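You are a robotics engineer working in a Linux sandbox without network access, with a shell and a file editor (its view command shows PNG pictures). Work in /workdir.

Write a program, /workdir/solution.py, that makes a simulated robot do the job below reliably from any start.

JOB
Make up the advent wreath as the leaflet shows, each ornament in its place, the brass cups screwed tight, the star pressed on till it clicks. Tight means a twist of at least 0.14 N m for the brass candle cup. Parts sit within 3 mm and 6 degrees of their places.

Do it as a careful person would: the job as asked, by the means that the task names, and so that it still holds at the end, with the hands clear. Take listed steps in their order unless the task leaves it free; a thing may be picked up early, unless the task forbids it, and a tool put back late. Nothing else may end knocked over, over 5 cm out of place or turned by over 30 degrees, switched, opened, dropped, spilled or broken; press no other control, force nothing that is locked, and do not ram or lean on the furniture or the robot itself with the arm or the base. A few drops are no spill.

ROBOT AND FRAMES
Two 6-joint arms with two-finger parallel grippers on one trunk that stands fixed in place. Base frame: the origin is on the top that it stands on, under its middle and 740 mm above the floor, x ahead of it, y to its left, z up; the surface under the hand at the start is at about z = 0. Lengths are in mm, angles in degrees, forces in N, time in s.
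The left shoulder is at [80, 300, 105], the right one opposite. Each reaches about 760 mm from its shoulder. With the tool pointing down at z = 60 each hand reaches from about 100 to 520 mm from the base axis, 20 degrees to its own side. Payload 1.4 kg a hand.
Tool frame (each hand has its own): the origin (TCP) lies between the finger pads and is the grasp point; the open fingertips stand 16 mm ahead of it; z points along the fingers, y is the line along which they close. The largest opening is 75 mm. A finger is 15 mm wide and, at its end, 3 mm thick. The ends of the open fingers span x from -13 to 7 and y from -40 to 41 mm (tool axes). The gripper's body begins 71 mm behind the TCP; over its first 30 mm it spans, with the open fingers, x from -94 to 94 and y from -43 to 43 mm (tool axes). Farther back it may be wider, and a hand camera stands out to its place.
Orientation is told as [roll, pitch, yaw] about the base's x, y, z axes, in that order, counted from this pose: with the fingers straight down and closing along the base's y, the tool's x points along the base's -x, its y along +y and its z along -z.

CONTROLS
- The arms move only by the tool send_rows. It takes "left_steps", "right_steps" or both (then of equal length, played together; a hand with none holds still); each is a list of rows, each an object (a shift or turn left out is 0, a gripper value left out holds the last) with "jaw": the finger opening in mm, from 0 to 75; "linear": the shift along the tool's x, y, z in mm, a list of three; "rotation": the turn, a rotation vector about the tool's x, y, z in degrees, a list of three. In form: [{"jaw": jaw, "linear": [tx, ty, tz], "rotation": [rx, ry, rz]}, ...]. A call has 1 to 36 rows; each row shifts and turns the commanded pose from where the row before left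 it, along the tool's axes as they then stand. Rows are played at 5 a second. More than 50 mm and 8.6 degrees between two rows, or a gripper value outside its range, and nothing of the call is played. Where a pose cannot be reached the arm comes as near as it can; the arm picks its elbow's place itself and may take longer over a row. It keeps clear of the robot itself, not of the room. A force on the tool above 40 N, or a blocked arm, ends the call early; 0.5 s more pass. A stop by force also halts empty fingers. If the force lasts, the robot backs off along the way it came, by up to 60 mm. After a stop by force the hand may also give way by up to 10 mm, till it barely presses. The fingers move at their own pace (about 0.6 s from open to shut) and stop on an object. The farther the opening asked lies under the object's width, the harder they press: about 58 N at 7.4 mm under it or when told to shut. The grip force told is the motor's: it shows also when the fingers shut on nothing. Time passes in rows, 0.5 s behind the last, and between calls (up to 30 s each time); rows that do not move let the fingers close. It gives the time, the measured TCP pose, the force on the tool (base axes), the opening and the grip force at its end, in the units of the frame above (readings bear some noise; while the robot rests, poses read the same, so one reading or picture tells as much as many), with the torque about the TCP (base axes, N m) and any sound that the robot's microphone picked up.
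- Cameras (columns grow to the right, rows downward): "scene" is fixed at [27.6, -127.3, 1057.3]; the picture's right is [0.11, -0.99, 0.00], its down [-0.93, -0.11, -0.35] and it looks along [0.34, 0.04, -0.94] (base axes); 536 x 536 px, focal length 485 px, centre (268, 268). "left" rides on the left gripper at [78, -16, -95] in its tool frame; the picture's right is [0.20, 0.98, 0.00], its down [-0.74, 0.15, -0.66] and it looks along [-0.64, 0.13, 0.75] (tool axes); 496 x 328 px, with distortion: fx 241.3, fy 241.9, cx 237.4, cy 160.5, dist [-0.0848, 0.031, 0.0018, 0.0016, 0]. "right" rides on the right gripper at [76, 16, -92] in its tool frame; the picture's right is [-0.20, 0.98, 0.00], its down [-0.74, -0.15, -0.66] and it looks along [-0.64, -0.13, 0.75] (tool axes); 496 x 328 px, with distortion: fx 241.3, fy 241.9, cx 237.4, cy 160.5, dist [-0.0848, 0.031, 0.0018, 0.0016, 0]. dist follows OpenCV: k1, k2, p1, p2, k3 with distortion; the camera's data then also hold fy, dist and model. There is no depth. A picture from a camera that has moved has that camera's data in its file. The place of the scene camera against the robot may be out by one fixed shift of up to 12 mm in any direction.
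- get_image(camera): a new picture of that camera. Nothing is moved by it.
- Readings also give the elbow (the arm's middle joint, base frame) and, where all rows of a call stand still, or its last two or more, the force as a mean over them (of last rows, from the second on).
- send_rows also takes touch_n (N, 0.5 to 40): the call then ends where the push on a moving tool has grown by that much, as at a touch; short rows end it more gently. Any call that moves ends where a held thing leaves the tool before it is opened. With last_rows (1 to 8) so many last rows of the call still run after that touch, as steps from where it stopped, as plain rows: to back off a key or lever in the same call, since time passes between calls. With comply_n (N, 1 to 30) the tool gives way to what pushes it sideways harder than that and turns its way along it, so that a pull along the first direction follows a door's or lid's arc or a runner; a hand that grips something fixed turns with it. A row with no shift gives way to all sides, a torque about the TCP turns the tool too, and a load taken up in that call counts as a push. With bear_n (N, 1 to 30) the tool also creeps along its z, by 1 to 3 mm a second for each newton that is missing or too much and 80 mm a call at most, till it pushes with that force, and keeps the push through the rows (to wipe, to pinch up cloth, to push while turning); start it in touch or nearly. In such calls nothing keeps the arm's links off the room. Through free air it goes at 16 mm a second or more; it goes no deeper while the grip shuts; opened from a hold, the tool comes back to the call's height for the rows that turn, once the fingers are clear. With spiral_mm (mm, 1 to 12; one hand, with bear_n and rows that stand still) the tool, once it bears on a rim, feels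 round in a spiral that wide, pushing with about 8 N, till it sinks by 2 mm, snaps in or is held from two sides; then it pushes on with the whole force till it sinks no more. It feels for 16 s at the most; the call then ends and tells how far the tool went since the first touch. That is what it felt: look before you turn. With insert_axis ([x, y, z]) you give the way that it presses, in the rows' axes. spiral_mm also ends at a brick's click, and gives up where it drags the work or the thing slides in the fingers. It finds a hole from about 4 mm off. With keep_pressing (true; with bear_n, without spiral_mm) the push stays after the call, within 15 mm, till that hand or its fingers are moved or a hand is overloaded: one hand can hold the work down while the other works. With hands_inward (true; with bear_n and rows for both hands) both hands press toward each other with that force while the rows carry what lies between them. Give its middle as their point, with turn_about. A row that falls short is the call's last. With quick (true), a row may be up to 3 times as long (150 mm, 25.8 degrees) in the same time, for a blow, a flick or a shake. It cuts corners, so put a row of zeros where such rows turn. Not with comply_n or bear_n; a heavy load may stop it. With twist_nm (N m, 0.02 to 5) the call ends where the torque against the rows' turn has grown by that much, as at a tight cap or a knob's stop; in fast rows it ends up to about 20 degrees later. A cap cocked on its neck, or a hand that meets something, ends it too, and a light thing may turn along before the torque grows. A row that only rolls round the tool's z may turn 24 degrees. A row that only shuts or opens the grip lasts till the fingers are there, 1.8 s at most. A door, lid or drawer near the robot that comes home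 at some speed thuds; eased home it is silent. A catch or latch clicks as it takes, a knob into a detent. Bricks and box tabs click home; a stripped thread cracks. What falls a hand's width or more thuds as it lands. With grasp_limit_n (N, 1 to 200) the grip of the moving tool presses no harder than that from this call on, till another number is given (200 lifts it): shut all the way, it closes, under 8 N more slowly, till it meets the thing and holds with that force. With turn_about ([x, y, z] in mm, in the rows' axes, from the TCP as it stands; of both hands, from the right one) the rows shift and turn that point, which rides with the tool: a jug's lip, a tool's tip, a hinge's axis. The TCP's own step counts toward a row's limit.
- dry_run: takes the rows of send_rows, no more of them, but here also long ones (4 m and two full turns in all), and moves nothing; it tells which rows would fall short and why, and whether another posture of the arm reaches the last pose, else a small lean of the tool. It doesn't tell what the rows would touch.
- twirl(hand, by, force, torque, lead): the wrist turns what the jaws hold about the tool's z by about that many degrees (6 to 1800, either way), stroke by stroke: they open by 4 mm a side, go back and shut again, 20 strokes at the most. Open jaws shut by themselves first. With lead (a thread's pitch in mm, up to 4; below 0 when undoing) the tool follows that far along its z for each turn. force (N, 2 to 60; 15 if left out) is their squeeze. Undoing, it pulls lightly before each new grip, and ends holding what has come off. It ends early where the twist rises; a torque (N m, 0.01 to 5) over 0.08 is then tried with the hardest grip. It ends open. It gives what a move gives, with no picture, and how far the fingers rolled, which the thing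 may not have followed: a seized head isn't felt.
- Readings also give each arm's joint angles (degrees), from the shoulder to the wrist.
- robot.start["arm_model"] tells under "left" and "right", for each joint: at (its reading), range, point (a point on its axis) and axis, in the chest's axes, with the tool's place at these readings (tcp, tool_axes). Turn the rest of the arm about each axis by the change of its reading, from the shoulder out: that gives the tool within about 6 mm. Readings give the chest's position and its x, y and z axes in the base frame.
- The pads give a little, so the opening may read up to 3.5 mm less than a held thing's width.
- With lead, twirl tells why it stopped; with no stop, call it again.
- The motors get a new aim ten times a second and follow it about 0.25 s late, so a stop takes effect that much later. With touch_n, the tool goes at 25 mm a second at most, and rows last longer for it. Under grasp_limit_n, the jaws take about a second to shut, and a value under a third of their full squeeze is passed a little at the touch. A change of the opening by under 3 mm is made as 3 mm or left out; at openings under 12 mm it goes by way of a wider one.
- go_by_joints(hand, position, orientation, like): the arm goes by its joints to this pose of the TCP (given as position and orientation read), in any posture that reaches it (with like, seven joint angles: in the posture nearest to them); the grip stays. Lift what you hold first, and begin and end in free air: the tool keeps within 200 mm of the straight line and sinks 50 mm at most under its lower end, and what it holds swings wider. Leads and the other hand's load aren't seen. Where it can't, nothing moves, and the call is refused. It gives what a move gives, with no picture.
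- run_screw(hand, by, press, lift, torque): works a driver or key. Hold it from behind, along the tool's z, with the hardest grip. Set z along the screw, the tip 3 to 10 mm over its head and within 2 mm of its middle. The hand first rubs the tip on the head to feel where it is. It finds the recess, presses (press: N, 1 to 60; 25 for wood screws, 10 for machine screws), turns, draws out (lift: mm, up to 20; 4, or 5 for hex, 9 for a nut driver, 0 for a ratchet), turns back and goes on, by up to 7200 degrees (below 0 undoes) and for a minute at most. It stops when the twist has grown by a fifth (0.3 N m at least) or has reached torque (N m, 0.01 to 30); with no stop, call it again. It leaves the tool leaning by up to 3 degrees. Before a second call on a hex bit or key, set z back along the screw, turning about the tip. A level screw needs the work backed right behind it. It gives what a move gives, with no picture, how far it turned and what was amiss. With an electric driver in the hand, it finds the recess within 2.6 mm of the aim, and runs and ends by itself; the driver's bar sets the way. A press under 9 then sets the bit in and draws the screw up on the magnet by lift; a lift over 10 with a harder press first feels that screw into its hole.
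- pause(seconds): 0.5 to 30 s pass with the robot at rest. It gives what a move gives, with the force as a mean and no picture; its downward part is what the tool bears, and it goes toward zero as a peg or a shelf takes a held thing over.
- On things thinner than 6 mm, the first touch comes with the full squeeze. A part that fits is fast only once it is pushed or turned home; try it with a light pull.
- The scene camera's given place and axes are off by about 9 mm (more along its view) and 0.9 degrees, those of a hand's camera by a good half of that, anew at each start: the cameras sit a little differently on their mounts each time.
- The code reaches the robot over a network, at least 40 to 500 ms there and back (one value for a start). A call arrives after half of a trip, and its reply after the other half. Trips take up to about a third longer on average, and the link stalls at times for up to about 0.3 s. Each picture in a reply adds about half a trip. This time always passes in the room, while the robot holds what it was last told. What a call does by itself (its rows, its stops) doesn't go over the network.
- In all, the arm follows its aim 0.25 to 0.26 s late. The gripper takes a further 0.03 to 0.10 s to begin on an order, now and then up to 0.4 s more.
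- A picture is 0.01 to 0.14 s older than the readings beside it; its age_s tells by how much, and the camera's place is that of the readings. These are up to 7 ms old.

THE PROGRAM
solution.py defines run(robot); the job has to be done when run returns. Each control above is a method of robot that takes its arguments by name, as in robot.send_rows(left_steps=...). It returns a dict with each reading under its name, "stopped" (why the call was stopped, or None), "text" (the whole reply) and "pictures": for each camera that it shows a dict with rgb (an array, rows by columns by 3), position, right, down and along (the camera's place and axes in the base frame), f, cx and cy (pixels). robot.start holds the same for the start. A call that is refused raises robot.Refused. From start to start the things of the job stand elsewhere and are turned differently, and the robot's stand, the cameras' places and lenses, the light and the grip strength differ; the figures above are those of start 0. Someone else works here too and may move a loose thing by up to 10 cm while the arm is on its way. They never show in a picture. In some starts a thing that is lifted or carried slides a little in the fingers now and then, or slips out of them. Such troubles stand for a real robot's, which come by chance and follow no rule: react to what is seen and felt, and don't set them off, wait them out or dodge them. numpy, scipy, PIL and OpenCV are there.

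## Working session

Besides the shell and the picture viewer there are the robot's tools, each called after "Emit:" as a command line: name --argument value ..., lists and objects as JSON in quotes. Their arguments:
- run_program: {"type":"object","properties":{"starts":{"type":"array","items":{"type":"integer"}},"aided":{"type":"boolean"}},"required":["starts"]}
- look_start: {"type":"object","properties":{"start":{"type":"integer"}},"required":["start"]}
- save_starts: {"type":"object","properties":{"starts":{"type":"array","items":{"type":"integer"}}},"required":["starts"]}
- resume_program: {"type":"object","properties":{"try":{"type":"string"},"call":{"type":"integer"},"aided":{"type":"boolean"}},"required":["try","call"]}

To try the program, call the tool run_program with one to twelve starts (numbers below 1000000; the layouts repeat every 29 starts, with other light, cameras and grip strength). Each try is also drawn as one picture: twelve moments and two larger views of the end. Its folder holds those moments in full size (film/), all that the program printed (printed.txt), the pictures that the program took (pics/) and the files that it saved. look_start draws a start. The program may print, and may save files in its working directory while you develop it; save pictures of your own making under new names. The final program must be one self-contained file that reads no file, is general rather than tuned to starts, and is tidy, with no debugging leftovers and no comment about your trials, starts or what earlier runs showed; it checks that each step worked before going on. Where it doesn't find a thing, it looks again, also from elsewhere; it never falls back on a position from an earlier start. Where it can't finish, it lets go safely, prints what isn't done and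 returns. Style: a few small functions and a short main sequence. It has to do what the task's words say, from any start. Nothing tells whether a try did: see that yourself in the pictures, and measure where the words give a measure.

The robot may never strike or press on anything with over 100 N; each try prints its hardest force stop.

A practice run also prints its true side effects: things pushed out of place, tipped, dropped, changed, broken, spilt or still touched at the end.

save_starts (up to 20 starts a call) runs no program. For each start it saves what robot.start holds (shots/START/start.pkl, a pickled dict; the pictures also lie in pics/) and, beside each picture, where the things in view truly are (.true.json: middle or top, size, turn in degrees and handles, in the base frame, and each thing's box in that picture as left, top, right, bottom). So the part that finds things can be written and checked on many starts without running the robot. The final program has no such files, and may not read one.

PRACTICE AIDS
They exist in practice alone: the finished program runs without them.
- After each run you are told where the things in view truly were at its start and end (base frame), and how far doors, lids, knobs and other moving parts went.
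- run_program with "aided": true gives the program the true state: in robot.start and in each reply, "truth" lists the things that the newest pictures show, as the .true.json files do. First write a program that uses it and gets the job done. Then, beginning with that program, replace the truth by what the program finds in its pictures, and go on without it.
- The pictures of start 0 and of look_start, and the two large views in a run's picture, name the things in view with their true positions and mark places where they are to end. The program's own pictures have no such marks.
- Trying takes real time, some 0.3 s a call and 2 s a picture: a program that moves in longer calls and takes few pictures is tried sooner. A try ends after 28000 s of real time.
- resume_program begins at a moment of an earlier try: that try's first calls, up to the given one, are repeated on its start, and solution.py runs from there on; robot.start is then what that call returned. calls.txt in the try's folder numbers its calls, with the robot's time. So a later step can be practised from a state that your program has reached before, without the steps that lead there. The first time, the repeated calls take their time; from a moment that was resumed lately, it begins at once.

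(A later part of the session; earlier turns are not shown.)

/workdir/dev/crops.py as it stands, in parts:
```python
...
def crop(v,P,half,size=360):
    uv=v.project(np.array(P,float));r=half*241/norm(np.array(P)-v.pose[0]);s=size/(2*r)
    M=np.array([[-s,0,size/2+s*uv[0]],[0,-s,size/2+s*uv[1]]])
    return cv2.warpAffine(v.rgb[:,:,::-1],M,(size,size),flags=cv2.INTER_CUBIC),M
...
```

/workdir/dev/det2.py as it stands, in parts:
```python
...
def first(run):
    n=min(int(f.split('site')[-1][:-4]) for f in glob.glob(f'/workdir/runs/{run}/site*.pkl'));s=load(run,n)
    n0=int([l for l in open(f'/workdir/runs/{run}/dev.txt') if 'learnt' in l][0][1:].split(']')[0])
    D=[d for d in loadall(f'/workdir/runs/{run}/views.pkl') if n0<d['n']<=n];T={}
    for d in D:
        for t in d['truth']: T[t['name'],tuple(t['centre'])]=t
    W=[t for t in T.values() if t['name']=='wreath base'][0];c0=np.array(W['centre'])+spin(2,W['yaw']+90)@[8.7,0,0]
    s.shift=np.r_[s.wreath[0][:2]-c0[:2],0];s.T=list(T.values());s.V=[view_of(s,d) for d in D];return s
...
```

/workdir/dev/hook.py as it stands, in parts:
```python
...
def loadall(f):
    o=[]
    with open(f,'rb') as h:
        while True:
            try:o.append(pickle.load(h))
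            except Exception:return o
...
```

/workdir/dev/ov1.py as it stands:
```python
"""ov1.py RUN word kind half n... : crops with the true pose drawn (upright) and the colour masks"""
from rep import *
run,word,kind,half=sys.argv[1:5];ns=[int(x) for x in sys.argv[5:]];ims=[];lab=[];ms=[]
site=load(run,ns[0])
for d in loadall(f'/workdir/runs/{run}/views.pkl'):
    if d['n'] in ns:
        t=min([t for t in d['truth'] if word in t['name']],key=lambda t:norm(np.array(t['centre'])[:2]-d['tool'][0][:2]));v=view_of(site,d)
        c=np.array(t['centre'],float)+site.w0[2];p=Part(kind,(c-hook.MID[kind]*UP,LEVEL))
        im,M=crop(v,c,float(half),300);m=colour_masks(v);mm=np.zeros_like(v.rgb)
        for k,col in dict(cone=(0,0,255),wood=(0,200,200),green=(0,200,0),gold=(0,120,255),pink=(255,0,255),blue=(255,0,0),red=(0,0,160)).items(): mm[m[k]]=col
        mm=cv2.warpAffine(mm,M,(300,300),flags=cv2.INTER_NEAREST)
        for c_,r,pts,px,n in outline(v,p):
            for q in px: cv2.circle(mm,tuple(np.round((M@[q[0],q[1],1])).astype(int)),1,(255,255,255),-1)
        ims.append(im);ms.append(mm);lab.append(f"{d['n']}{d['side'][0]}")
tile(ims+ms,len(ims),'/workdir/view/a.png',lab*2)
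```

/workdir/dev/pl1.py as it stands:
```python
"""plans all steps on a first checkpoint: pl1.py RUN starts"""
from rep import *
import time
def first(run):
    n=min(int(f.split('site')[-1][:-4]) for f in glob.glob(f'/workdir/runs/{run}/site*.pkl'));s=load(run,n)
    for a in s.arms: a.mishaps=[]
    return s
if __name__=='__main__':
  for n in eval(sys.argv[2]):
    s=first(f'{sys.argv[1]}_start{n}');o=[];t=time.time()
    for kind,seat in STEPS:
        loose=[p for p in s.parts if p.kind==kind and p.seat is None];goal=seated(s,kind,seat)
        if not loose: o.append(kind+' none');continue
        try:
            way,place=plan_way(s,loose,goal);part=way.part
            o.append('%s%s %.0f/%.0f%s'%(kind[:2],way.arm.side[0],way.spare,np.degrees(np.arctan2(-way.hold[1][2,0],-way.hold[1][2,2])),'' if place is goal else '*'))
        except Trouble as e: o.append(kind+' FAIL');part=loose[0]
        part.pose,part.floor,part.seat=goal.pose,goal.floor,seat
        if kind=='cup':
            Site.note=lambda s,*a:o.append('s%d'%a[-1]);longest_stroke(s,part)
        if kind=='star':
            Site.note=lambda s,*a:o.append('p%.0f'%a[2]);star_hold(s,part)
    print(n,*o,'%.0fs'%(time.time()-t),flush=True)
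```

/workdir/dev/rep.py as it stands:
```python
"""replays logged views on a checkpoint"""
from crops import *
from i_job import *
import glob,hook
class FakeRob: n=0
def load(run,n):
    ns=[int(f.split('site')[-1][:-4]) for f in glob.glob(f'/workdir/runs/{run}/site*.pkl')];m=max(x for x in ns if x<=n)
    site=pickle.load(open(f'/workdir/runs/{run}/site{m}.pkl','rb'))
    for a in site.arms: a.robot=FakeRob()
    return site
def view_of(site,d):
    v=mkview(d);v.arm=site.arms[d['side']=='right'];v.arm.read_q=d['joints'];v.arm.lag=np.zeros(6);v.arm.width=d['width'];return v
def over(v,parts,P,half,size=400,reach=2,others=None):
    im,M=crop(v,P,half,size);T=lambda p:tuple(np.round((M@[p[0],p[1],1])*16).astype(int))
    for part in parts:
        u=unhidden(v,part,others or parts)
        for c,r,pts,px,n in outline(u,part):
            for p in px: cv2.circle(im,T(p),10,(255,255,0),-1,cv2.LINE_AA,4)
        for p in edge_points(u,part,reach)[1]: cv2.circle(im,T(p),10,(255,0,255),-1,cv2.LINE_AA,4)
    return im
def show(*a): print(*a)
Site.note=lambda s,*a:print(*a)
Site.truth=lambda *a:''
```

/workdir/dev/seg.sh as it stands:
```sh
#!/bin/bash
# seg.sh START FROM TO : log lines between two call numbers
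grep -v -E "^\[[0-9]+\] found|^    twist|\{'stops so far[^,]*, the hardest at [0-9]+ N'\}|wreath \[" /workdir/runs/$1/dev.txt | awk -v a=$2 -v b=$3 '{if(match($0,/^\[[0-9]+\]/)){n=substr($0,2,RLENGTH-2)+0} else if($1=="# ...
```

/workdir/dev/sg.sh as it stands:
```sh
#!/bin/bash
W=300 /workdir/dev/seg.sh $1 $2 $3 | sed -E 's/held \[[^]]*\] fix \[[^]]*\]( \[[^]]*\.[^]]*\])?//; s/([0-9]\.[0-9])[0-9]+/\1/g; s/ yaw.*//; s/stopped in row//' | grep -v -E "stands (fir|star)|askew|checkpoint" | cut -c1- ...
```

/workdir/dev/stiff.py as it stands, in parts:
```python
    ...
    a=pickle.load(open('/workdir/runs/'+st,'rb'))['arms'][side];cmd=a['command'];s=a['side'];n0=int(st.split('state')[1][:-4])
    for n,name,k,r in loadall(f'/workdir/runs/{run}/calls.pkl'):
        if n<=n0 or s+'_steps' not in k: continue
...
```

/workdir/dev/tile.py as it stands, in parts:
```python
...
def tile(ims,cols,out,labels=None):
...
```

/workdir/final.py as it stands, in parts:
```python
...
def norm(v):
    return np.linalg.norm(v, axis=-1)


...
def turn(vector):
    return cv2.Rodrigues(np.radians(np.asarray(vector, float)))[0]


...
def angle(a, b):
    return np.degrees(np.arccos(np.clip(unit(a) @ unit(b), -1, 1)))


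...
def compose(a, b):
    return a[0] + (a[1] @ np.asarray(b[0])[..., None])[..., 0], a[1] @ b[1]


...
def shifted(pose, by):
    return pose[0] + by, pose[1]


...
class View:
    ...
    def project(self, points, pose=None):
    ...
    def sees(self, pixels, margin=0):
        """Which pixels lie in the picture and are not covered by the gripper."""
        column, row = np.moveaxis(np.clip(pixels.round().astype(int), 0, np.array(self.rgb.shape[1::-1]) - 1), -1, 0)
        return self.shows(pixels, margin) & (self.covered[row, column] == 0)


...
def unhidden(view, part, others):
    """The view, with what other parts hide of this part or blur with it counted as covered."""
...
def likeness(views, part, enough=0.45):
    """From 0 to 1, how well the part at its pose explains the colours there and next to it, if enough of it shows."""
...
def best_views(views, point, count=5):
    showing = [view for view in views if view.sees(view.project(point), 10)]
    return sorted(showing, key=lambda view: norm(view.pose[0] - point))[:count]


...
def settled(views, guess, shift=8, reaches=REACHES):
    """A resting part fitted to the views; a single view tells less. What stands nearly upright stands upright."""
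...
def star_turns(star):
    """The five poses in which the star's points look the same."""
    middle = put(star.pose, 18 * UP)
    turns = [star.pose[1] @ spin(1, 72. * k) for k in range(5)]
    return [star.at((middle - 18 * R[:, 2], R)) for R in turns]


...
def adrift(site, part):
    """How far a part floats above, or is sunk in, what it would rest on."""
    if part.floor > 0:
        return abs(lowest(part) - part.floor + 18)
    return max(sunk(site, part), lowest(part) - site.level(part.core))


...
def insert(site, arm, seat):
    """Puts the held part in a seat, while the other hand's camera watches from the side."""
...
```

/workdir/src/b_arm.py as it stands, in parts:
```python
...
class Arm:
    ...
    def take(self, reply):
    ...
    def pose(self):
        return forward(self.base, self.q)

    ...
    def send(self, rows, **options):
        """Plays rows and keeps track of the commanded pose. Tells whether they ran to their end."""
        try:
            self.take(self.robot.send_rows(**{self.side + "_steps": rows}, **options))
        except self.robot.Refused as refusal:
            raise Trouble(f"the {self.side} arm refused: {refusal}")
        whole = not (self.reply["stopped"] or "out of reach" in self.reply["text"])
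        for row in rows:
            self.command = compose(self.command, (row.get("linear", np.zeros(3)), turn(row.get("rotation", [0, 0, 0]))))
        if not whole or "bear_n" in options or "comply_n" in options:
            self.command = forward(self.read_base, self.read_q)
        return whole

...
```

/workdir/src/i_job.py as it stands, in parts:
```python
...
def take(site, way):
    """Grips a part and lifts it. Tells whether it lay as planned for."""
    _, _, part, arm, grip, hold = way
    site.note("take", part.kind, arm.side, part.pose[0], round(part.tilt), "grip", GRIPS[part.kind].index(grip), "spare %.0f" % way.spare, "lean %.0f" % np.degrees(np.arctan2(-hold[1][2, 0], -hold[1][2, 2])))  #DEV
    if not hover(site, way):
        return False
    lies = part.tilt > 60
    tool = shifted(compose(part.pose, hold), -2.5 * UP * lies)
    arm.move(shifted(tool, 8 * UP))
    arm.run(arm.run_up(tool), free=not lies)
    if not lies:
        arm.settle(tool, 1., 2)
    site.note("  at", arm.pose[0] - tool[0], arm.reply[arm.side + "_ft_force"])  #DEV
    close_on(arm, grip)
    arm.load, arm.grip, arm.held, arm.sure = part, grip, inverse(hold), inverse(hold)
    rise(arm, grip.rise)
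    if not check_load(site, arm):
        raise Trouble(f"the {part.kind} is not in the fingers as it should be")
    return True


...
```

```bash
cd /workdir; C=120 dev/sg.sh 033_start11 640 762 | head -42; echo;  C=120 dev/sg.sh 033_start12 160 312 | grep -v "stroke\|twist" | head -32
```

```text
[641] obs [-0.0 -1.7 22.2] tilt 0.5  [211, 144] like 0.9 | err [-0. -1. -0.] tilt 1 foot 39.0
[645] obs [-1.4 1.3 17.0] tilt 0.4  [216, 142] like 0.9 | err [-1. 1. 0.] tilt 1 foot 33.0
[648] obs [-1.8 -0.4 26.1 ] tilt 0.4  [214, 149] like 0.9 | err [-0. 0. 0.] tilt 1 foot 42.0
[655] obs [ 3.2 0.0 17.4] tilt 1.1  [222, 136] like 0.9 | err [-0. 0. -0.] tilt 2 foot 33.0
[658] obs [ 2.5 -1.4 27.3] tilt 0.7  [191, 140] like 0.9 | err [ 0. 0. -0.] tilt 1 foot 43.0
[665] obs [-2. 1.2 17.4 ] tilt 0.3  [229, 140] like 0.9 | err [-0. 0. -0.] tilt 1 foot 34.0
[668] obs [-2.7 0.2 26.7] tilt 0.5  [227, 152] like 0.9 | err [-0. -0. 0.] tilt 1 foot 43.0
[672] again 4.6 [ 1.5 -0.5 0.1]
[674] obs [-0.2 -0.3 21.2] tilt 0.4  [228, 148] like 0.9 | err [-1. -0. 1.] tilt 0 foot 37.0
[678] again 1.8 [-1.0 1.5 3.0]
[680] obs [-0.0 -1.7 17.3] tilt 0.7  [210, 144] like 0.9 | err [-1. -0. -0.] tilt 1 foot 34.0
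[685] obs [ 3.4 1.1 17.4 ] tilt 1.0  [232, 142] like 0.9 | err [-0. 0. -0.] tilt 1 foot 34.0
[688] obs [ 2.4 -0.6 28.7] tilt 0.2  [199, 150] like 0.9 | err [-1. -0. 0.] tilt 1 foot 45.0
[695] obs [-2.4 0.6 17.5] tilt 0.7  [216, 146] like 0.9 | err [-1. -0. -0.] tilt 1 foot 34.0
[698] obs [-2.2 0.2 30. ] tilt 0.6  [202, 151] like 0.9 | err [-1. 1. 0.] tilt 1 foot 46.0
[704] obs [ 0.7 -0.4 15.9] tilt 0.1  [225, 135] like 0.9 | err [-0. -0. 0.] tilt 0 foot 33.0
[707] obs [ 1.3 0.5 30.3] tilt 0.7  [207, 147] like 0.9 | err [-1. -0. -0.] tilt 0 foot 47.0
[711] again 3.7 [-0.1 1.9 1.1]
[713] obs [-1.5 -2.9 20.1] tilt 0.6  [202, 144] like 0.9 | err [-1. 1. 1.] tilt 1 foot 36.0
[720] obs [ 1.2 -1.0 17.1] tilt 0.6  [231, 144] like 0.9 | err [-1. 0. 1.] tilt 0 foot 34.0
[723] obs [ 1.5 -1.4 27.8] tilt 0.5  [201, 147] like 0.9 | err [-0. 0. 0.] tilt 0 foot 45.0
[730] obs [-0.2 4.5 17.6 ] tilt 0.9  [230, 142] like 0.9 | err [-0. 0. -0.] tilt 1 foot 34.0
[733] obs [-0.8 3.5 27.5] tilt 0.6  [240, 146] like 0.9 | err [-1. -0. -0.] tilt 0 foot 44.0
[740] obs [-1. -0.8 16.5] tilt 0.4  [213, 138] like 0.9 | err [-0. 0. -0.] tilt 1 foot 33.0
[743] obs [-1.1 -1.7 27.6] tilt 0.3  [221, 150] like 0.9 | err [-0. -0. 0.] tilt 0 foot 44.0
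[750] obs [-1.8 3.2 17.5] tilt 0.6  [232, 139] like 0.9 | err [-1. 0. -0.] tilt 1 foot 34.0
[753] obs [-1.6 3.1 32.2] tilt 0.6  [217, 150] like 0.9 | err [-1. -0. 1.] tilt 1 foot 49.0
[760] obs [ 1.7 -2.5 17.6] tilt 1.1  [196, 141] like 0.9 | err [-1. 0. 0.] tilt 2 foot 34.0
[761] TROUBLE [('blue', 2)] the blue does not go into its seat

[193] stands cup 7 [ 0.7 -0.3 -1.7] tilt 0.0 fix 1.1 like 0.9 | err [-0. -1. 2.] tilt 0 foot 34.0
[194] take cup left [353.3 317.4 8.2] 0 grip 0 spare 19 lean 24
[196] seen [ 0.9 -0.3 1.0] 0 0.9 1.0 | err [3. 0. 1.] tilt 0 foot 8.0
[200] at [-0.2 -1.4 -0.8] [1.5, 0.9, 2.3]
[203] held [-0.9 0.3 -1.4 ] 0.7 True 0.9 26.1 | err [ 3. -1. 1.] tilt 1 foot 36.0
[205] insert cup 5 left [-61. 36. 65. 55. 1. -1.] watched True
[207] obs [-0.7 0.0 29.8] tilt 1.3  [106, 61] like 0.9 | err [-0. -1. -0.] tilt 1 foot 67.0
[214] obs [2.0 2.4 3.2] tilt 1.1  [108, 60] like 0.9 | err [-0. 0. 0.] tilt 2 foot 40.0
[217] obs [ 1.7 3.3 16.8] tilt 1.2  [104, 59] like 0.9 | err [-1. -0. 1.] tilt 2 foot 54.0
[224] obs [-2.0 -1.4 3.3] tilt 1.2  [113, 59] like 1.0 | err [-1. 0. 0.] tilt 3 foot 40.0
[227] obs [-2.2 -1.5 15.6] tilt 0.6  [103, 60] like 0.9 | err [-1. -0. 1.] tilt 3 foot 52.0
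[234] obs [ 2.3 -0.5 3.4] tilt 2.3  [108, 60] like 0.9 | err [-1. -0. 0.] tilt 4 foot 40.0
[237] obs [ 2.2 -0.5 16.0] tilt 0.7  [108, 62] like 0.9 | err [-1. 0. 0.] tilt 4 foot 52.0
[244] obs [ 0.9 -0.7 2.6] tilt 2.4  [109, 59] like 1.0 | err [-1. -1. -0.] tilt 3 foot 39.0
[247] obs [ 0.3 0.1 15.8] tilt 0.4  [107, 62] like 0.9 | err [-1. -0. -0.] tilt 3 foot 52.0
[253] obs [-2.2 -1.3 3.3] tilt 2.1  [110, 60] like 1.0 | err [-1. -0. 0.] tilt 3 foot 40.0
[256] obs [-2.1 -1.7 17.5] tilt 0.7  [111, 62] like 0.9 | err [-1. 0. 1.] tilt 3 foot 54.0
[263] obs [0.7 2.0 3.2] tilt 1.3  [112, 60] like 1.0 | err [-1. 0. 0.] tilt 3 foot 40.0
[266] obs [ 1.9 2.3 18.1] tilt 0.8  [106, 62] like 0.9 | err [-1. -0. 0.] tilt 2 foot 55.0
[272] obs [-0.1 -2.2 3.1] tilt 2.2  [110, 60] like 0.9 | err [ 0. -0. 0.] tilt 3 foot 40.0
[275] obs [-1.0 -0.6 15.6] tilt 0.6  [110, 62] like 0.9 | err [-1. -0. -0.] tilt 3 foot 52.0
[282] obs [1.4 1.3 3.1] tilt 2.4  [112, 60] like 0.9 | err [-0. -0. 0.] tilt 3 foot 40.0
[285] obs [ 1.2 1.6 15.3] tilt 0.9  [104, 62] like 0.9 | err [-1. 0. 0.] tilt 3 foot 52.0
[292] obs [-1.9 -1.5 3.2] tilt 2.3  [115, 59] like 1.0 | err [-1. -0. 0.] tilt 3 foot 40.0
[295] obs [-2.4 -0.1 13.8] tilt 0.5  [109, 59] like 0.9 | err [-0. 0. -0.] tilt 2 foot 51.0
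[302] obs [-1.2 1.2 2.9] tilt 2.6  [107, 60] like 0.9 | err [ 0. 1. -0.] tilt 3 foot 40.0
[305] obs [-1.0 1.7 17.8] tilt 0.3  [106, 62] like 0.9 | err [-1. 0. 1.] tilt 3 foot 54.0
[310] obs [ 2.3 -1.6 3.4] tilt 2.9  [112, 60] like 0.9 | err [-0. 1. 0.] tilt 3 foot 40.0
[311] TROUBLE [('cup', 5)] the cup does not go into its seat
```

```bash
cd /workdir/dev; cat > ps1.py <<'EOF'
"""ps1.py RUN side from to : corrected poses after each call"""
from rep import *
run,side,a,b=sys.argv[1],sys.argv[2],int(sys.argv[3]),int(sys.argv[4]);site=load(run,a);arm=site.arms[side=='right'];C=loadall(f'/workdir/runs/{run}/calls.pkl')
log={int(l[1:l.index(']')]):l.strip()[l.index(']')+1:][:60] for l in open(f'/workdir/runs/{run}/dev.txt') if l.startswith('[')};p0=None
for n,name,k,r in C:
    if a-8<=n<=b and name=='send_rows' and side+'_steps' in k:
        arm.take(r)
        if n>=a:
            if p0 is None: p0,q0=arm.pose[0].round(),arm.q.round();print(p0,q0)
            print(n,len(k[side+'_steps']),(arm.pose[0]-p0).round(1),(arm.q-q0).round(2),np.round(r[side+'_ft_force']),log.get(n+2,''))
EOF
python ps1.py 033_start11 right 636 705
```

```text
[336. 126.  85.] [67. 35. 76. 40. 42. 52.]
636 5 [-0.3  0.1 -0.2] [-0.22 -0.46  0.45  0.24 -0.33 -0.29] [-1.  1.  2.] 
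637 5 [ 1.   0.5 -2.1] [-0.36 -0.2   0.45 -0.17 -0.51 -0.87] [-1.  0.  1.]    again 13.0 [ 1.59  0.75 -1.37]
638 5 [ 0.8 -0.2 -2.5] [-0.36  0.08 -0.04  0.58 -0.44 -0.7 ] [-2. -4.  1.] 
639 5 [ 3.4 -0.6 -4.2] [-0.7   0.18  0.22 -0.04 -0.6  -0.78] [-1.  1.  1.]    obs [-0.01 -1.7  22.25] tilt 0.5 held [ 0.18  0.06 -0.32]
642 5 [ 3.7  0.8 -5.7] [-0.7   0.49  0.04 -0.28 -0.77 -1.09] [-1.  1.  1.] 
643 5 [ 3.9  1.1 -9.8] [-0.7   0.53  1.   -1.58 -0.81 -1.54] [-0. -1.  2.]    obs [-1.4   1.35 17.02] tilt 0.4 held [ 0.03 -0.04  0.01]
646 2 [ 3.3 -0.1  0.3] [-0.7   0.21 -0.91  1.05 -0.81 -1.54] [ 1.  4. -2.]    obs [-1.81 -0.45 26.1 ] tilt 0.4 held [-0.25 -0.08  0.31]
649 5 [ 4.1 -0.6 -3.5] [-0.89  0.55 -0.77  0.97 -1.   -0.79] [-0.  0.  2.] 
650 5 [ 4.7  0.  -4.3] [-0.97  0.71 -0.89  0.86 -1.16 -0.84] [-2. -2. -1.] 
651 5 [ 7.1  0.7 -2.8] [-1.18  0.89 -1.41  0.92 -1.16 -0.82] [-1. -0.  1.] 
652 5 [ 6.3 -1.6 -7.3] [-1.18  0.64 -0.02 -0.01 -1.07 -0.82] [1. 5. 2.] 
653 4 [ 6.4  0.8 -9.5] [-0.79  0.67  0.98 -1.94 -0.18 -1.45] [1. 3. 4.]    obs [ 3.28  0.09 17.44] tilt 1.1 held [ 0.22  0.13 -0.28]
656 2 [ 5.8 -0.2  0.8] [-0.79  0.61 -1.51  1.31 -0.18 -1.4 ] [-1. -3. -3.]    obs [ 2.55 -1.46 27.35] tilt 0.7 held [-0.16 -0.17  0.18]
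659 5 [ 4.4 -1.1 -6.9] [-0.76  0.58  0.16 -0.08 -0.4  -0.88] [-1.  2.  3.] 
660 5 [ 3.9 -0.3 -5.3] [-0.75  0.61 -0.34  0.46 -0.65 -0.52] [-0.  0.  2.] 
661 5 [ 3.  -1.2 -8.4] [-0.66  0.54  0.46 -0.12 -0.53 -0.52] [0. 3. 2.] 
662 5 [ 3.3  0.1 -5.5] [-0.64  0.57 -0.19  0.29 -0.53 -0.52] [0. 2. 2.] 
663 5 [ 1.4  2.3 -9.5] [-0.29  0.68  0.69 -0.99 -0.35 -0.49] [1. 4. 5.]    obs [-2.    1.26 17.4 ] tilt 0.3 held [ 0.36  0.14 -0.44]
666 2 [0.7 1.8 0.8] [-0.29  0.63 -1.8   2.11 -0.49 -0.57] [-0. -2. -2.]    obs [-2.75  0.27 26.76] tilt 0.5 held [-0.27 -0.02  0.32]
669 5 [ 2.8  0.6 -4.8] [-0.64  0.82 -0.93  1.13 -0.74 -0.25] [-1. -2.  1.] 
670 5 [ 2.5  1.3 -3.9] [-0.65  0.9  -1.35  1.51 -0.98 -0.18] [-1.  1.  2.]    again 4.6 [ 1.51 -0.5   0.15]
671 5 [ 3.5  1.4 -4.3] [-0.69  0.94 -1.21  1.15 -0.81 -0.25] [0. 4. 2.] 
672 5 [ 3.5  0.8 -5.5] [-0.73  0.93 -0.94  0.98 -0.81 -0.28] [1. 2. 3.]    obs [-0.2  -0.31 21.27] tilt 0.4 held [-0.22 -0.    0.19]
675 5 [ 7.6 -0.4 -6.4] [-1.3   1.33 -1.5   1.16 -1.22 -0.81] [-1. -0.  2.] 
676 5 [ 7.6  0.  -4.8] [-1.26  1.33 -1.84  1.46 -1.13 -0.66] [-1.  0.  1.]    again 1.8 [-1.08  1.55  3.06]
677 5 [ 7.5 -0.9 -6.7] [-1.26  1.19 -1.15  0.96 -0.99 -0.44] [-0.  1.  2.] 
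678 5 [ 6.3 -1.5 -9.2] [-1.13  1.29 -0.81  0.85 -0.89 -0.44] [0. 2. 1.]    obs [-0.05 -1.77 17.37] tilt 0.7 held [ 0.57  0.05 -0.59]
681 5 [ 6.6 -1.5 -6.1] [-1.03  1.09 -1.01  1.09 -0.38 -0.13] [-1.  2.  4.] 
682 5 [ 7.1 -0.8 -5. ] [-1.03  1.24 -1.47  1.35 -0.29 -0.03] [-1. -2.  1.] 
683 6 [ 8.2  1.1 -9.3] [-0.95  1.11  0.17 -1.23 -0.04 -0.49] [2. 5. 4.]    obs [ 3.46  1.16 17.4 ] tilt 1.0 held [-0.22 -0.02  0.24]
686 2 [7.2 0.2 2.7] [-0.92  1.04 -2.72  2.46 -0.08 -0.5 ] [ 0. -2. -1.]    obs [ 2.45 -0.6  28.79] tilt 0.2 held [-0.24 -0.15  0.3 ]
689 5 [ 3.3 -2.3 -6.3] [-0.64  0.32  0.45  0.11 -0.15 -0.52] [0. 6. 1.] 
690 5 [ 1.2 -2.  -9.2] [-0.41  0.32  1.02 -0.23 -0.15 -0.14] [-1.  0.  3.] 
691 5 [ 1.8 -0.3 -4.9] [-0.41  0.37  0.07  0.38 -0.15 -0.01] [-1.  0.  1.] 
692 5 [ 1.6 -1.  -4.7] [-0.41  0.32  0.05  0.61 -0.12 -0.01] [-0.  2.  1.] 
693 5 [ 2.4  0.5 -9.2] [-0.41  0.42  1.11 -1.19 -0.13 -0.35] [-1. -1.  3.]    obs [-2.46  0.69 17.56] tilt 0.7 held [ 0.26  0.15 -0.33]
696 2 [2.1 0.3 3.7] [-0.41  0.29 -1.75  2.22 -0.13 -0.34] [-2. -4. -3.]    obs [-2.23  0.2  30.  ] tilt 0.6 held [-0.25 -0.1   0.3 ]
699 5 [ 2.3  1.7 -4. ] [-0.42  1.05 -1.39  1.44 -0.31 -0.16] [ 0. -0.  2.] 
700 5 [ 2.5  1.6 -5.1] [-0.56  1.04 -1.23  1.27 -0.71 -0.15] [-2. -0.  2.] 
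701 5 [ 4.1  0.1 -6.4] [-0.8   1.19 -1.26  1.4  -0.79 -0.23] [-2. -4. -1.] 
702 5 [  5.1   1.  -10.7] [-0.86  1.4  -0.54  0.18 -0.78 -0.26] [0. 3. 3.]    obs [ 0.77 -0.48 15.99] tilt 0.1 held [ 0.39  0.11 -0.46]
705 2 [6.  2.  4.4] [-0.93  1.3  -3.8   3.48 -0.78 -0.34] [1. 6. 2.]    obs [ 1.36  0.5  30.38] tilt 0.7 held [-0.3  -0.15  0.38]
```

```bash
cd /workdir; C=125 dev/sg.sh 033_start15 490 800 | grep -v "stands cup\|found" | head -60; echo; C=125 dev/sg.sh 033_start18 478 505
```

```text
[493] stroke 1446 [ 0.3 -0.1 -0.4] 0.3 [-2.6, 1.6, 0.0] True | err [-0. 0. 4.] tilt 0 foot 34.0
[498] take fir right [ 495.5 -347.1 -0. ] 0 grip 0 spare 20 lean 24
[500] seen [0. 0.3 0.4] 0 0.9 1.0 | err [ 1. -1. 0.] tilt 0 foot 0.0
[504] at [0.8 0.5 1.4] [2.8, 0.3, 1.4]
[507] held [ 0.3 -1.4 -1.0] 1.1 True 0.9 20.4 | err [0. 0. 1.] tilt 1 foot 35.0
[509] insert fir 8 right [46. 29. 63. 66. 1. 6.] watched True
[511] obs [-4.9 0.0 35.9] tilt 0.7  [197, 240] like 0.9 | err [-1. -1. -1.] tilt 1 foot 52.0
[518] obs [-0.4 -0.9 8.9] tilt 0.5  [246, 230] like 0.9 | err [-1. -0. -1.] tilt 0 foot 26.0
[522] obs [-0.7 -0.7 -0.5] tilt 0.3  [282, 231] like 0.9 | err [-1. -0. -0.] tilt 0 foot 16.0
[529] take star right [ 454.0 -138.8 8.6] 84 grip 1 spare 9 lean -54
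[531] seen [-1.3 -0.8 1.5 ] 81 0.9 1.0 | err [-3. -5. 1.] tilt 115 foot -7.0
[533] seen [-0.7 -0.3 0.2] 77 0.8 0.9 | err [-4. -5. 2.] tilt 115 foot -7.0
[535] at [-0.8 -0.3 4.0] [4.7, 1.1, 4.1]
[538] held [-0.1 0.8 -0.5] 3.3 True 0.8 32.9 | err [-5. -5. 1.] tilt 115 foot 18.0
[540] insert star 8 right [ 23. 30. 80. 68. -57. 96.] watched True
[542] obs [-2.3 -0.9 26.6] tilt 4.3  [136, 174] like 0.8 | err [-1. 3. 3.] tilt 127 foot 140.0
[549] obs [-0.4 -0.3 6.8] tilt 4.6  [119, 173] like 0.8 | err [-1. 2. 2.] tilt 131 foot 120.0
[552] obs [-0.8 -0.6 18.6] tilt 7.1  [106, 174] like 0.8 | err [-2. 3. 2.] tilt 130 foot 132.0
[552] TROUBLE [('star', 8)] the star has turned in the fingers
[562] insert star 8 right [ 71. 26. 90. 57. 64. -102.] watched True
[564] obs [-6.5 1.1 29.8] tilt 1.7  [79, 193] like 0.8 | err [ 2. -1. 4.] tilt 129 foot 143.0
[568] again 5.8 [ 1.4 -0.4 -1.9]
[570] obs [-0.4 -0.7 11.5] tilt 0.9  [87, 193] like 0.8 | err [ 2. -2. 3.] tilt 129 foot 125.0
[577] obs [ 0.2 -0.2 7.2] tilt 1.8  [110, 192] like 0.8 | err [ 1. -2. 2.] tilt 127 foot 122.0
[580] obs [ 0.2 2.4 22.2] tilt 4.4  [76, 189] like 0.8 | err [ 1. -2. 3.] tilt 127 foot 136.0
[587] obs [0.6 0.0 8.0] tilt 1.1  [130, 187] like 0.8 | err [ 2. -2. 2.] tilt 126 foot 122.0
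[590] obs [ 0.3 -1.6 21.5] tilt 0.5  [86, 187] like 0.8 | err [ 0. -2. 4.] tilt 127 foot 134.0
[597] obs [1. 1.1 9.0] tilt 2.5  [140, 185] like 0.8 | err [ 1. -3. 3.] tilt 125 foot 123.0
[600] obs [ 0.8 0.7 20.7] tilt 2.5  [90, 188] like 0.8 | err [ 0. -2. 3.] tilt 126 foot 134.0
[607] obs [1.7 0.0 9.1] tilt 1.4  [133, 187] like 0.8 | err [ 0. -2. 3.] tilt 125 foot 122.0
[610] obs [ 2.4 0.7 20.1] tilt 1.3  [107, 188] like 0.8 | err [ 0. -2. 3.] tilt 125 foot 133.0
[617] obs [-3.2 0.9 2.5] tilt 0.6  [177, 186] like 0.8 | err [ 1. -3. 4.] tilt 126 foot 115.0
[621] obs [-2.2 0.3 2.2] tilt 0.6  [166, 186] like 0.8 | err [ 1. -3. 3.] tilt 126 foot 115.0
[625] obs [-3.0 1.1 0.5] tilt 3.3  [167, 185] like 0.8 | err [ 1. -2. 3.] tilt 126 foot 115.0
[630] TROUBLE [('star', 8)] the star does not stand in its seat
[699] take star left [285.0 34.0 44.3] 98 grip 1 spare 10 lean -42
[701] seen [-4.5 3.5 -0.8] 100 0.9 1.0 | err [-6. 3. 1.] tilt 101 foot 28.0
[703] at [ 0.6 -1.6 3.1] [-0.5, 1.9, 4.8]
[704] TROUBLE [('star', 8)] the fingers closed to 0.0 mm instead of 33

[479] insert star 8 right [ 7. -25. 142. -2. -63. -19.] watched True
[481] obs [-0.9 -3.9 29.9] tilt 1.6  [0, 180] like 0.9 | err [-2. -1. 0.] tilt 3 foot 152.0
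[488] obs [-0.2 0.2 0.8] tilt 1.3  [32, 179] like 0.9 | err [-1. -2. 0.] tilt 4 foot 123.0
[494] press left 10.5 -77.5 29.9
[500] TROUBLE [('star', 8)] the fingers closed to 13.3 mm instead of 7
```

```bash
cd /workdir/dev; cat > st5.py <<'EOF'
"""st5.py RUN n... : five turns of the star in single views"""
from rep import *
run=sys.argv[1];ns=[int(x) for x in sys.argv[2:]];site=load(run,ns[0]);star=[p for p in site.parts if p.kind=='star'][0];ims=[];lab=[]
for d in loadall(f'/workdir/runs/{run}/views.pkl'):
    if d['n'] in ns or (d['n']<75 and d['n']>45):
        ts=[t for t in d['truth'] if 'star' in t['name']]
        if not ts: continue
        v=view_of(site,d);c=np.array(ts[0]['centre'],float)
        if not v.sees(v.project(c),10) and d['n']<75: continue
        ims.append(crop(v,c,32,220)[0]);lab.append(str(d['n']))
        if ts[0]['centre'][2]<20:
            print(d['n'],norm(v.pose[0]-c).round(),[(round(likeness([v],p),2),round(p.tilt)) for p in [settled([v],g,3,(3,2,1.5)) for g in star_turns(star)]])
print(star.pose[0],star.tilt,star.score)
tile(ims[:16],8,'/workdir/view/a.png',lab)
EOF
python st5.py 033_start15 531 533 538 541 542 563 564 701| sed 's/np.float64//g'
```

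```text
62 371.0 [((0.84), 86), ((0.66), 95), ((0.76), 100), ((0.63), 89), ((0.63), 84)]
66 405.0 [((0.76), 84), ((0.6), 98), ((0.65), 100), ((0.57), 85), ((0.57), 78)]
71 401.0 [((0.85), 81), ((0.8), 98), ((0.74), 102), ((0.7), 89), ((0.74), 78)]
531 164.0 [((0.9), 84), ((0.89), 103), ((0.81), 101), ((0.74), 87), ((0.78), 74)]
533 168.0 [((0.81), 85), ((0.9), 97), ((0.78), 101), ((0.76), 89), ((0.73), 80)]
[ 454.06 -138.88    8.66] 83.53286896348375 0.7959813454026967
```

View /workdir/view/a.png

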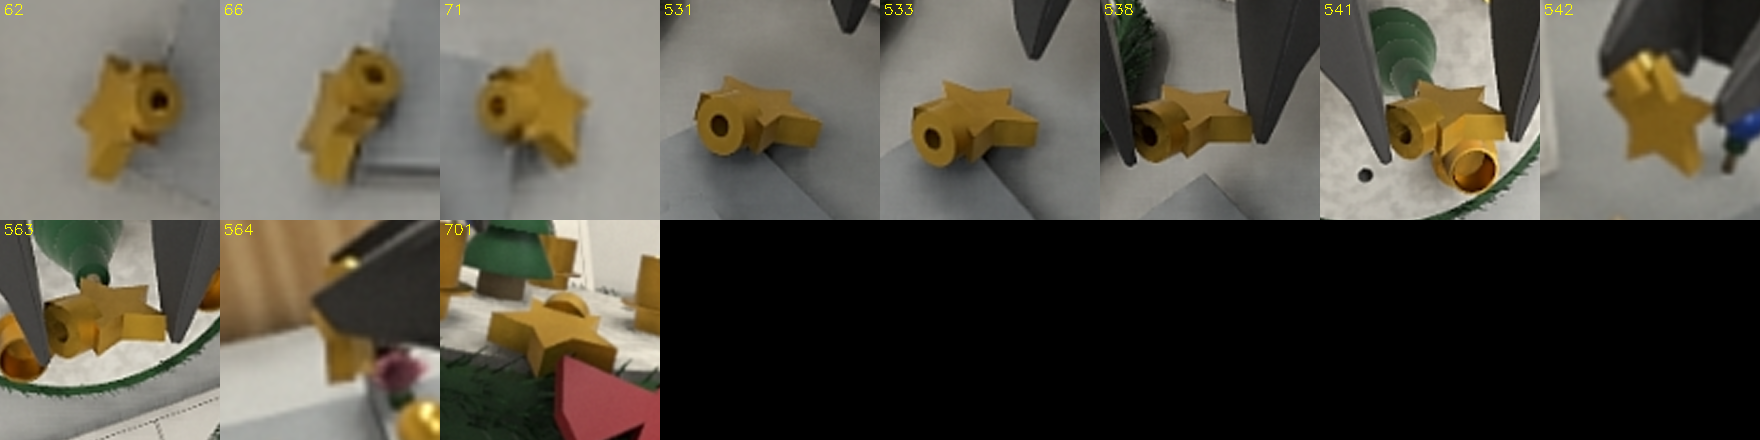

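```bash
cd /workdir/dev; cat > st6.py <<'EOF'
"""st6.py RUN... : wider search of the star's pose in the survey views"""
from pl1 import *
def wide(star):
    mid=put(star.pose,18*UP)
    return [g.at(compose((mid,turn(t)),shifted(g.pose,-mid))) for g in star_turns(star) for t in ([0,0,0],[22,0,0],[-22,0,0],[0,22,0],[0,-22,0])]
for run in sys.argv[1:]:
    s=first(run);star=[p for p in s.parts if p.kind=='star'][0]
    if star.tilt<9: continue
    with open(f'/workdir/runs/{run}/views.pkl','rb') as h: V=[pickle.load(h) for _ in range(34)][20:]
    T=[t for d in V for t in d['truth'] if 'star' in t['name']][0]
    views=[view_of(s,d) for d in V if d['side']=='right'];views=[unhidden(v,star,s.parts) for v in best_views(views,star.core)];t=time.time()
    fits=[settled(views,g,3,(4,3,2,1.5)) for g in wide(star)]
    R=sorted([(round(float(likeness(views,p)),2),round(float(adrift(s,p))),round(p.tilt),round(angle(p.pose[1][:,2],star.pose[1][:,2]))) for p in fits],reverse=True)
    rival=[r for r in R if abs(r[3]-R[0][3])>30][:1]
    print(run,len(views),'true tilt',T['tilt'],'had',round(star.score,2),round(star.tilt),R[:3],'rival',rival,'%.0fs'%(time.time()-t),flush=True)
EOF
export OMP_NUM_THREADS=1; python st6.py 033_start{15,19,5,16,10,11,12,13} > /tmp/p1.txt 2>&1 & python st6.py 033_start{18,20,24,27} 032_start{17,4,9,7} > /tmp/p2.txt 2>&1; wait; cat /tmp/p1.txt /tmp/p2.txt
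```

```text
033_start15 3 true tilt 115 had 0.8 84 [(0.96, 1, 115, 135), (0.96, 1, 113, 138), (0.95, 1, 114, 134)] rival [(0.82, 1, 90, 7)] 1s
033_start5 4 true tilt 90 had 0.73 89 [(0.75, 0, 90, 1), (0.75, 0, 86, 3), (0.74, 0, 89, 0)] rival [(0.62, 0, 106, 145)] 1s
033_start16 5 true tilt 90 had 0.77 94 [(0.79, 0, 83, 11), (0.78, 0, 94, 1), (0.75, 1, 95, 0)] rival [(0.61, 0, 107, 72)] 1s
033_start10 5 true tilt 97 had 0.87 97 [(0.9, 1, 94, 4), (0.87, 1, 97, 0), (0.87, 1, 87, 10)] rival [(0.84, 1, 72, 76)] 2s
033_start11 5 true tilt 97 had 0.88 85 [(0.9, 2, 98, 13), (0.88, 1, 87, 2), (0.88, 1, 83, 2)] rival [(0.68, 0, 102, 147)] 2s
033_start12 4 true tilt 97 had 0.94 94 [(0.96, 1, 92, 2), (0.96, 0, 97, 3), (0.95, 1, 94, 0)] rival [(0.8, 1, 112, 75)] 1s
033_start13 4 true tilt 97 had 0.95 94 [(0.95, 1, 98, 4), (0.95, 1, 91, 3), (0.94, 1, 94, 0)] rival [(0.79, 1, 91, 146)] 1s
033_start18 5 true tilt 97 had 0.93 97 [(0.81, 1, 99, 3), (0.8, 2, 89, 8), (0.79, 3, 97, 1)] rival [(0.72, 0, 108, 71)] 2s
033_start20 4 true tilt 97 had 0.89 100 [(0.95, 0, 102, 3), (0.94, 1, 100, 1), (0.94, 1, 100, 0)] rival [(0.74, 1, 92, 142)] 1s
033_start24 3 true tilt 97 had 0.91 96 [(0.9, 1, 96, 1), (0.88, 1, 101, 5), (0.88, 1, 92, 4)] rival [(0.86, 1, 64, 82)] 1s
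033_start27 5 true tilt 97 had 0.94 92 [(0.93, 3, 96, 4), (0.93, 3, 92, 0), (0.93, 3, 90, 2)] rival [(0.76, 0, 99, 145)] 2s
032_start17 5 true tilt 97 had 0.9 96 [(0.92, 1, 102, 6), (0.92, 1, 88, 9), (0.91, 0, 96, 0)] rival [(0.84, 1, 118, 76)] 1s
032_start4 5 true tilt 97 had 0.95 96 [(0.95, 2, 95, 1), (0.95, 2, 93, 4), (0.94, 1, 96, 0)] rival [(0.73, 2, 87, 145)] 1s
032_start9 5 true tilt 97 had 0.96 101 [(0.96, 0, 101, 0), (0.95, 1, 107, 6), (0.95, 1, 104, 4)] rival [(0.76, 1, 93, 73)] 1s
032_start7 4 true tilt 112 had 0.92 113 [(0.94, 0, 112, 0), (0.93, 1, 115, 3), (0.93, 1, 110, 4)] rival [(0.85, 1, 55, 150)] 1s
```

```bash
cd /workdir; C=125 dev/sg.sh 033_start24 515 680 | grep -v "stands cup\|found" | head -34; python - <<'EOF'
import sys;sys.path.insert(0,'/workdir/dev')
from hook import *
last=None
for n,name,k,r in loadall('/workdir/runs/033_start20/calls.pkl'):
    for t in r.get('truth',[]):
        if t['name']=='trimmings board' and t['centre']!=last: print(n,t['centre'],t['yaw'],end='; ');last=t['centre']
EOF
```

```text
[516] seen [-14.4 -3.6 -0.5] 104 0.8 0.7 | err [ 0. -2. -0.] tilt 103 foot -23.0
[518] seen [-0.9 -3.6 -1.0] 106 0.8 0.8 | err [-0. -5. -2.] tilt 103 foot -23.0
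[518] tight now
[519] take fir right [ 180.2 -125.3 30.6] 106 grip 2 spare 12 lean 108
[521] seen [0.1 6.1 0.3] 104 1.0 1.0 | err [-0. 1. -1.] tilt 103 foot -23.0
[523] at [-0.9 -1.7 0.6] [0.1, 3.1, 4.3]
[526] held [-1.0 -0.3 -1.8] 1.5 True 0.9 32.5 | err [-1. 1. 1.] tilt 103 foot 20.0
[527] put down fir [119.8 7.2 30.1] 103
[528] held [-0.8 0.1 0.4] 1.3 True 1.0 32.5 | err [-1. 1. -1.] tilt 103 foot 20.0
[533] take fir left [119.8 7.2 30.1] 103 grip 1 spare 9 lean -60
[535] seen [ 2.0 -6.9 -0.8] 103 0.7 0.7 | err [-2. -2. -1.] tilt 102 foot -27.0
[537] seen [-1.3 -3.5 -0.8] 105 0.7 0.7 | err [-3. -6. -2.] tilt 102 foot -27.0
[539] at [ 0.7 -0.3 4.5] [-1.2, 4.2, 10.2]
[542] held [ 3.0 -0.6 4.3] 3.4 True 0.5 20.9 | err [-4. -4. 0.] tilt 102 foot 11.0
[544] insert fir 8 left [-15. 20. 100. 58. 57. -94.] watched True
[546] SLIP (28, 0) 0.5 0.7
[546] obs [-5.5 -0.0 20.4] tilt 3.3  [135, 289] like 0.6 | err [ -4. -3. -19.] tilt 1 foot 56.0
[553] SLIP (28, 0) 0.7 0.8
[553] obs [ 2.5 0.9 -18.6] tilt 0.9  [149, 290] like 0.4 | err [ -2. -4. -49.] tilt 3 foot 45.0
[553] TROUBLE [('fir', 8)] the fir is not in the fingers as it should be
[563] insert fir 8 left [-66. 14. 96. 63. -55. 103.] watched True
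[565] obs [ 1.8 3.3 38.4] tilt 0.9  [144, 255] like 0.4 | err [ 6. 2. -39.] tilt 5 foot 92.0
[565] TROUBLE [('fir', 8)] the fir is not in the fingers as it should be
[574] put down fir [224.2 489.4 0. ] 0
[575] held [-3.4 -0.8 3.6] 1.2 True 0.8 14.8 | err [ 2. -2. -38.] tilt 4 foot 69.0
[624] take fir left [216.5 495.1 0.4] 0 grip 0 spare 20 lean 24
[626] seen [ 1.1 -0.9 0.8] 0 0.9 1.0 | err [-2. -1. 1.] tilt 0 foot 0.0
[628] at [-0.3 0.7 0.2] [0.1, 0.7, 2.6]
[631] held [-1.7 0.8 -1.8] 1.1 True 0.9 21.2 | err [-3. -0. 2.] tilt 1 foot 37.0
[633] insert fir 8 left [-40. 18. 79. 62. 2. 3.] watched True
[635] obs [-3.1 -1.7 32.9] tilt 0.8  [197, 235] like 0.9 | err [-1. 2. 0.] tilt 1 foot 49.0
[642] obs [-0.9 0.8 11.2] tilt 0.5  [242, 232] like 0.9 | err [-1. 1. -0.] tilt 0 foot 28.0
[646] obs [-1.0 0.9 -0.4] tilt 0.8  [287, 233] like 0.9 | err [-1. 0. -0.] tilt 0 foot 16.0
[653] take star right [ 510.8 -234.4 7.7] 93 grip 1 spare 7 lean -72
1 [307.0, -289.0, 13.0] -89.0; 
```

```bash
cd /workdir/dev; python ov1.py 033_start24 fir fir 80 516 535 542 545 546 553
```

```text
(no output)
```

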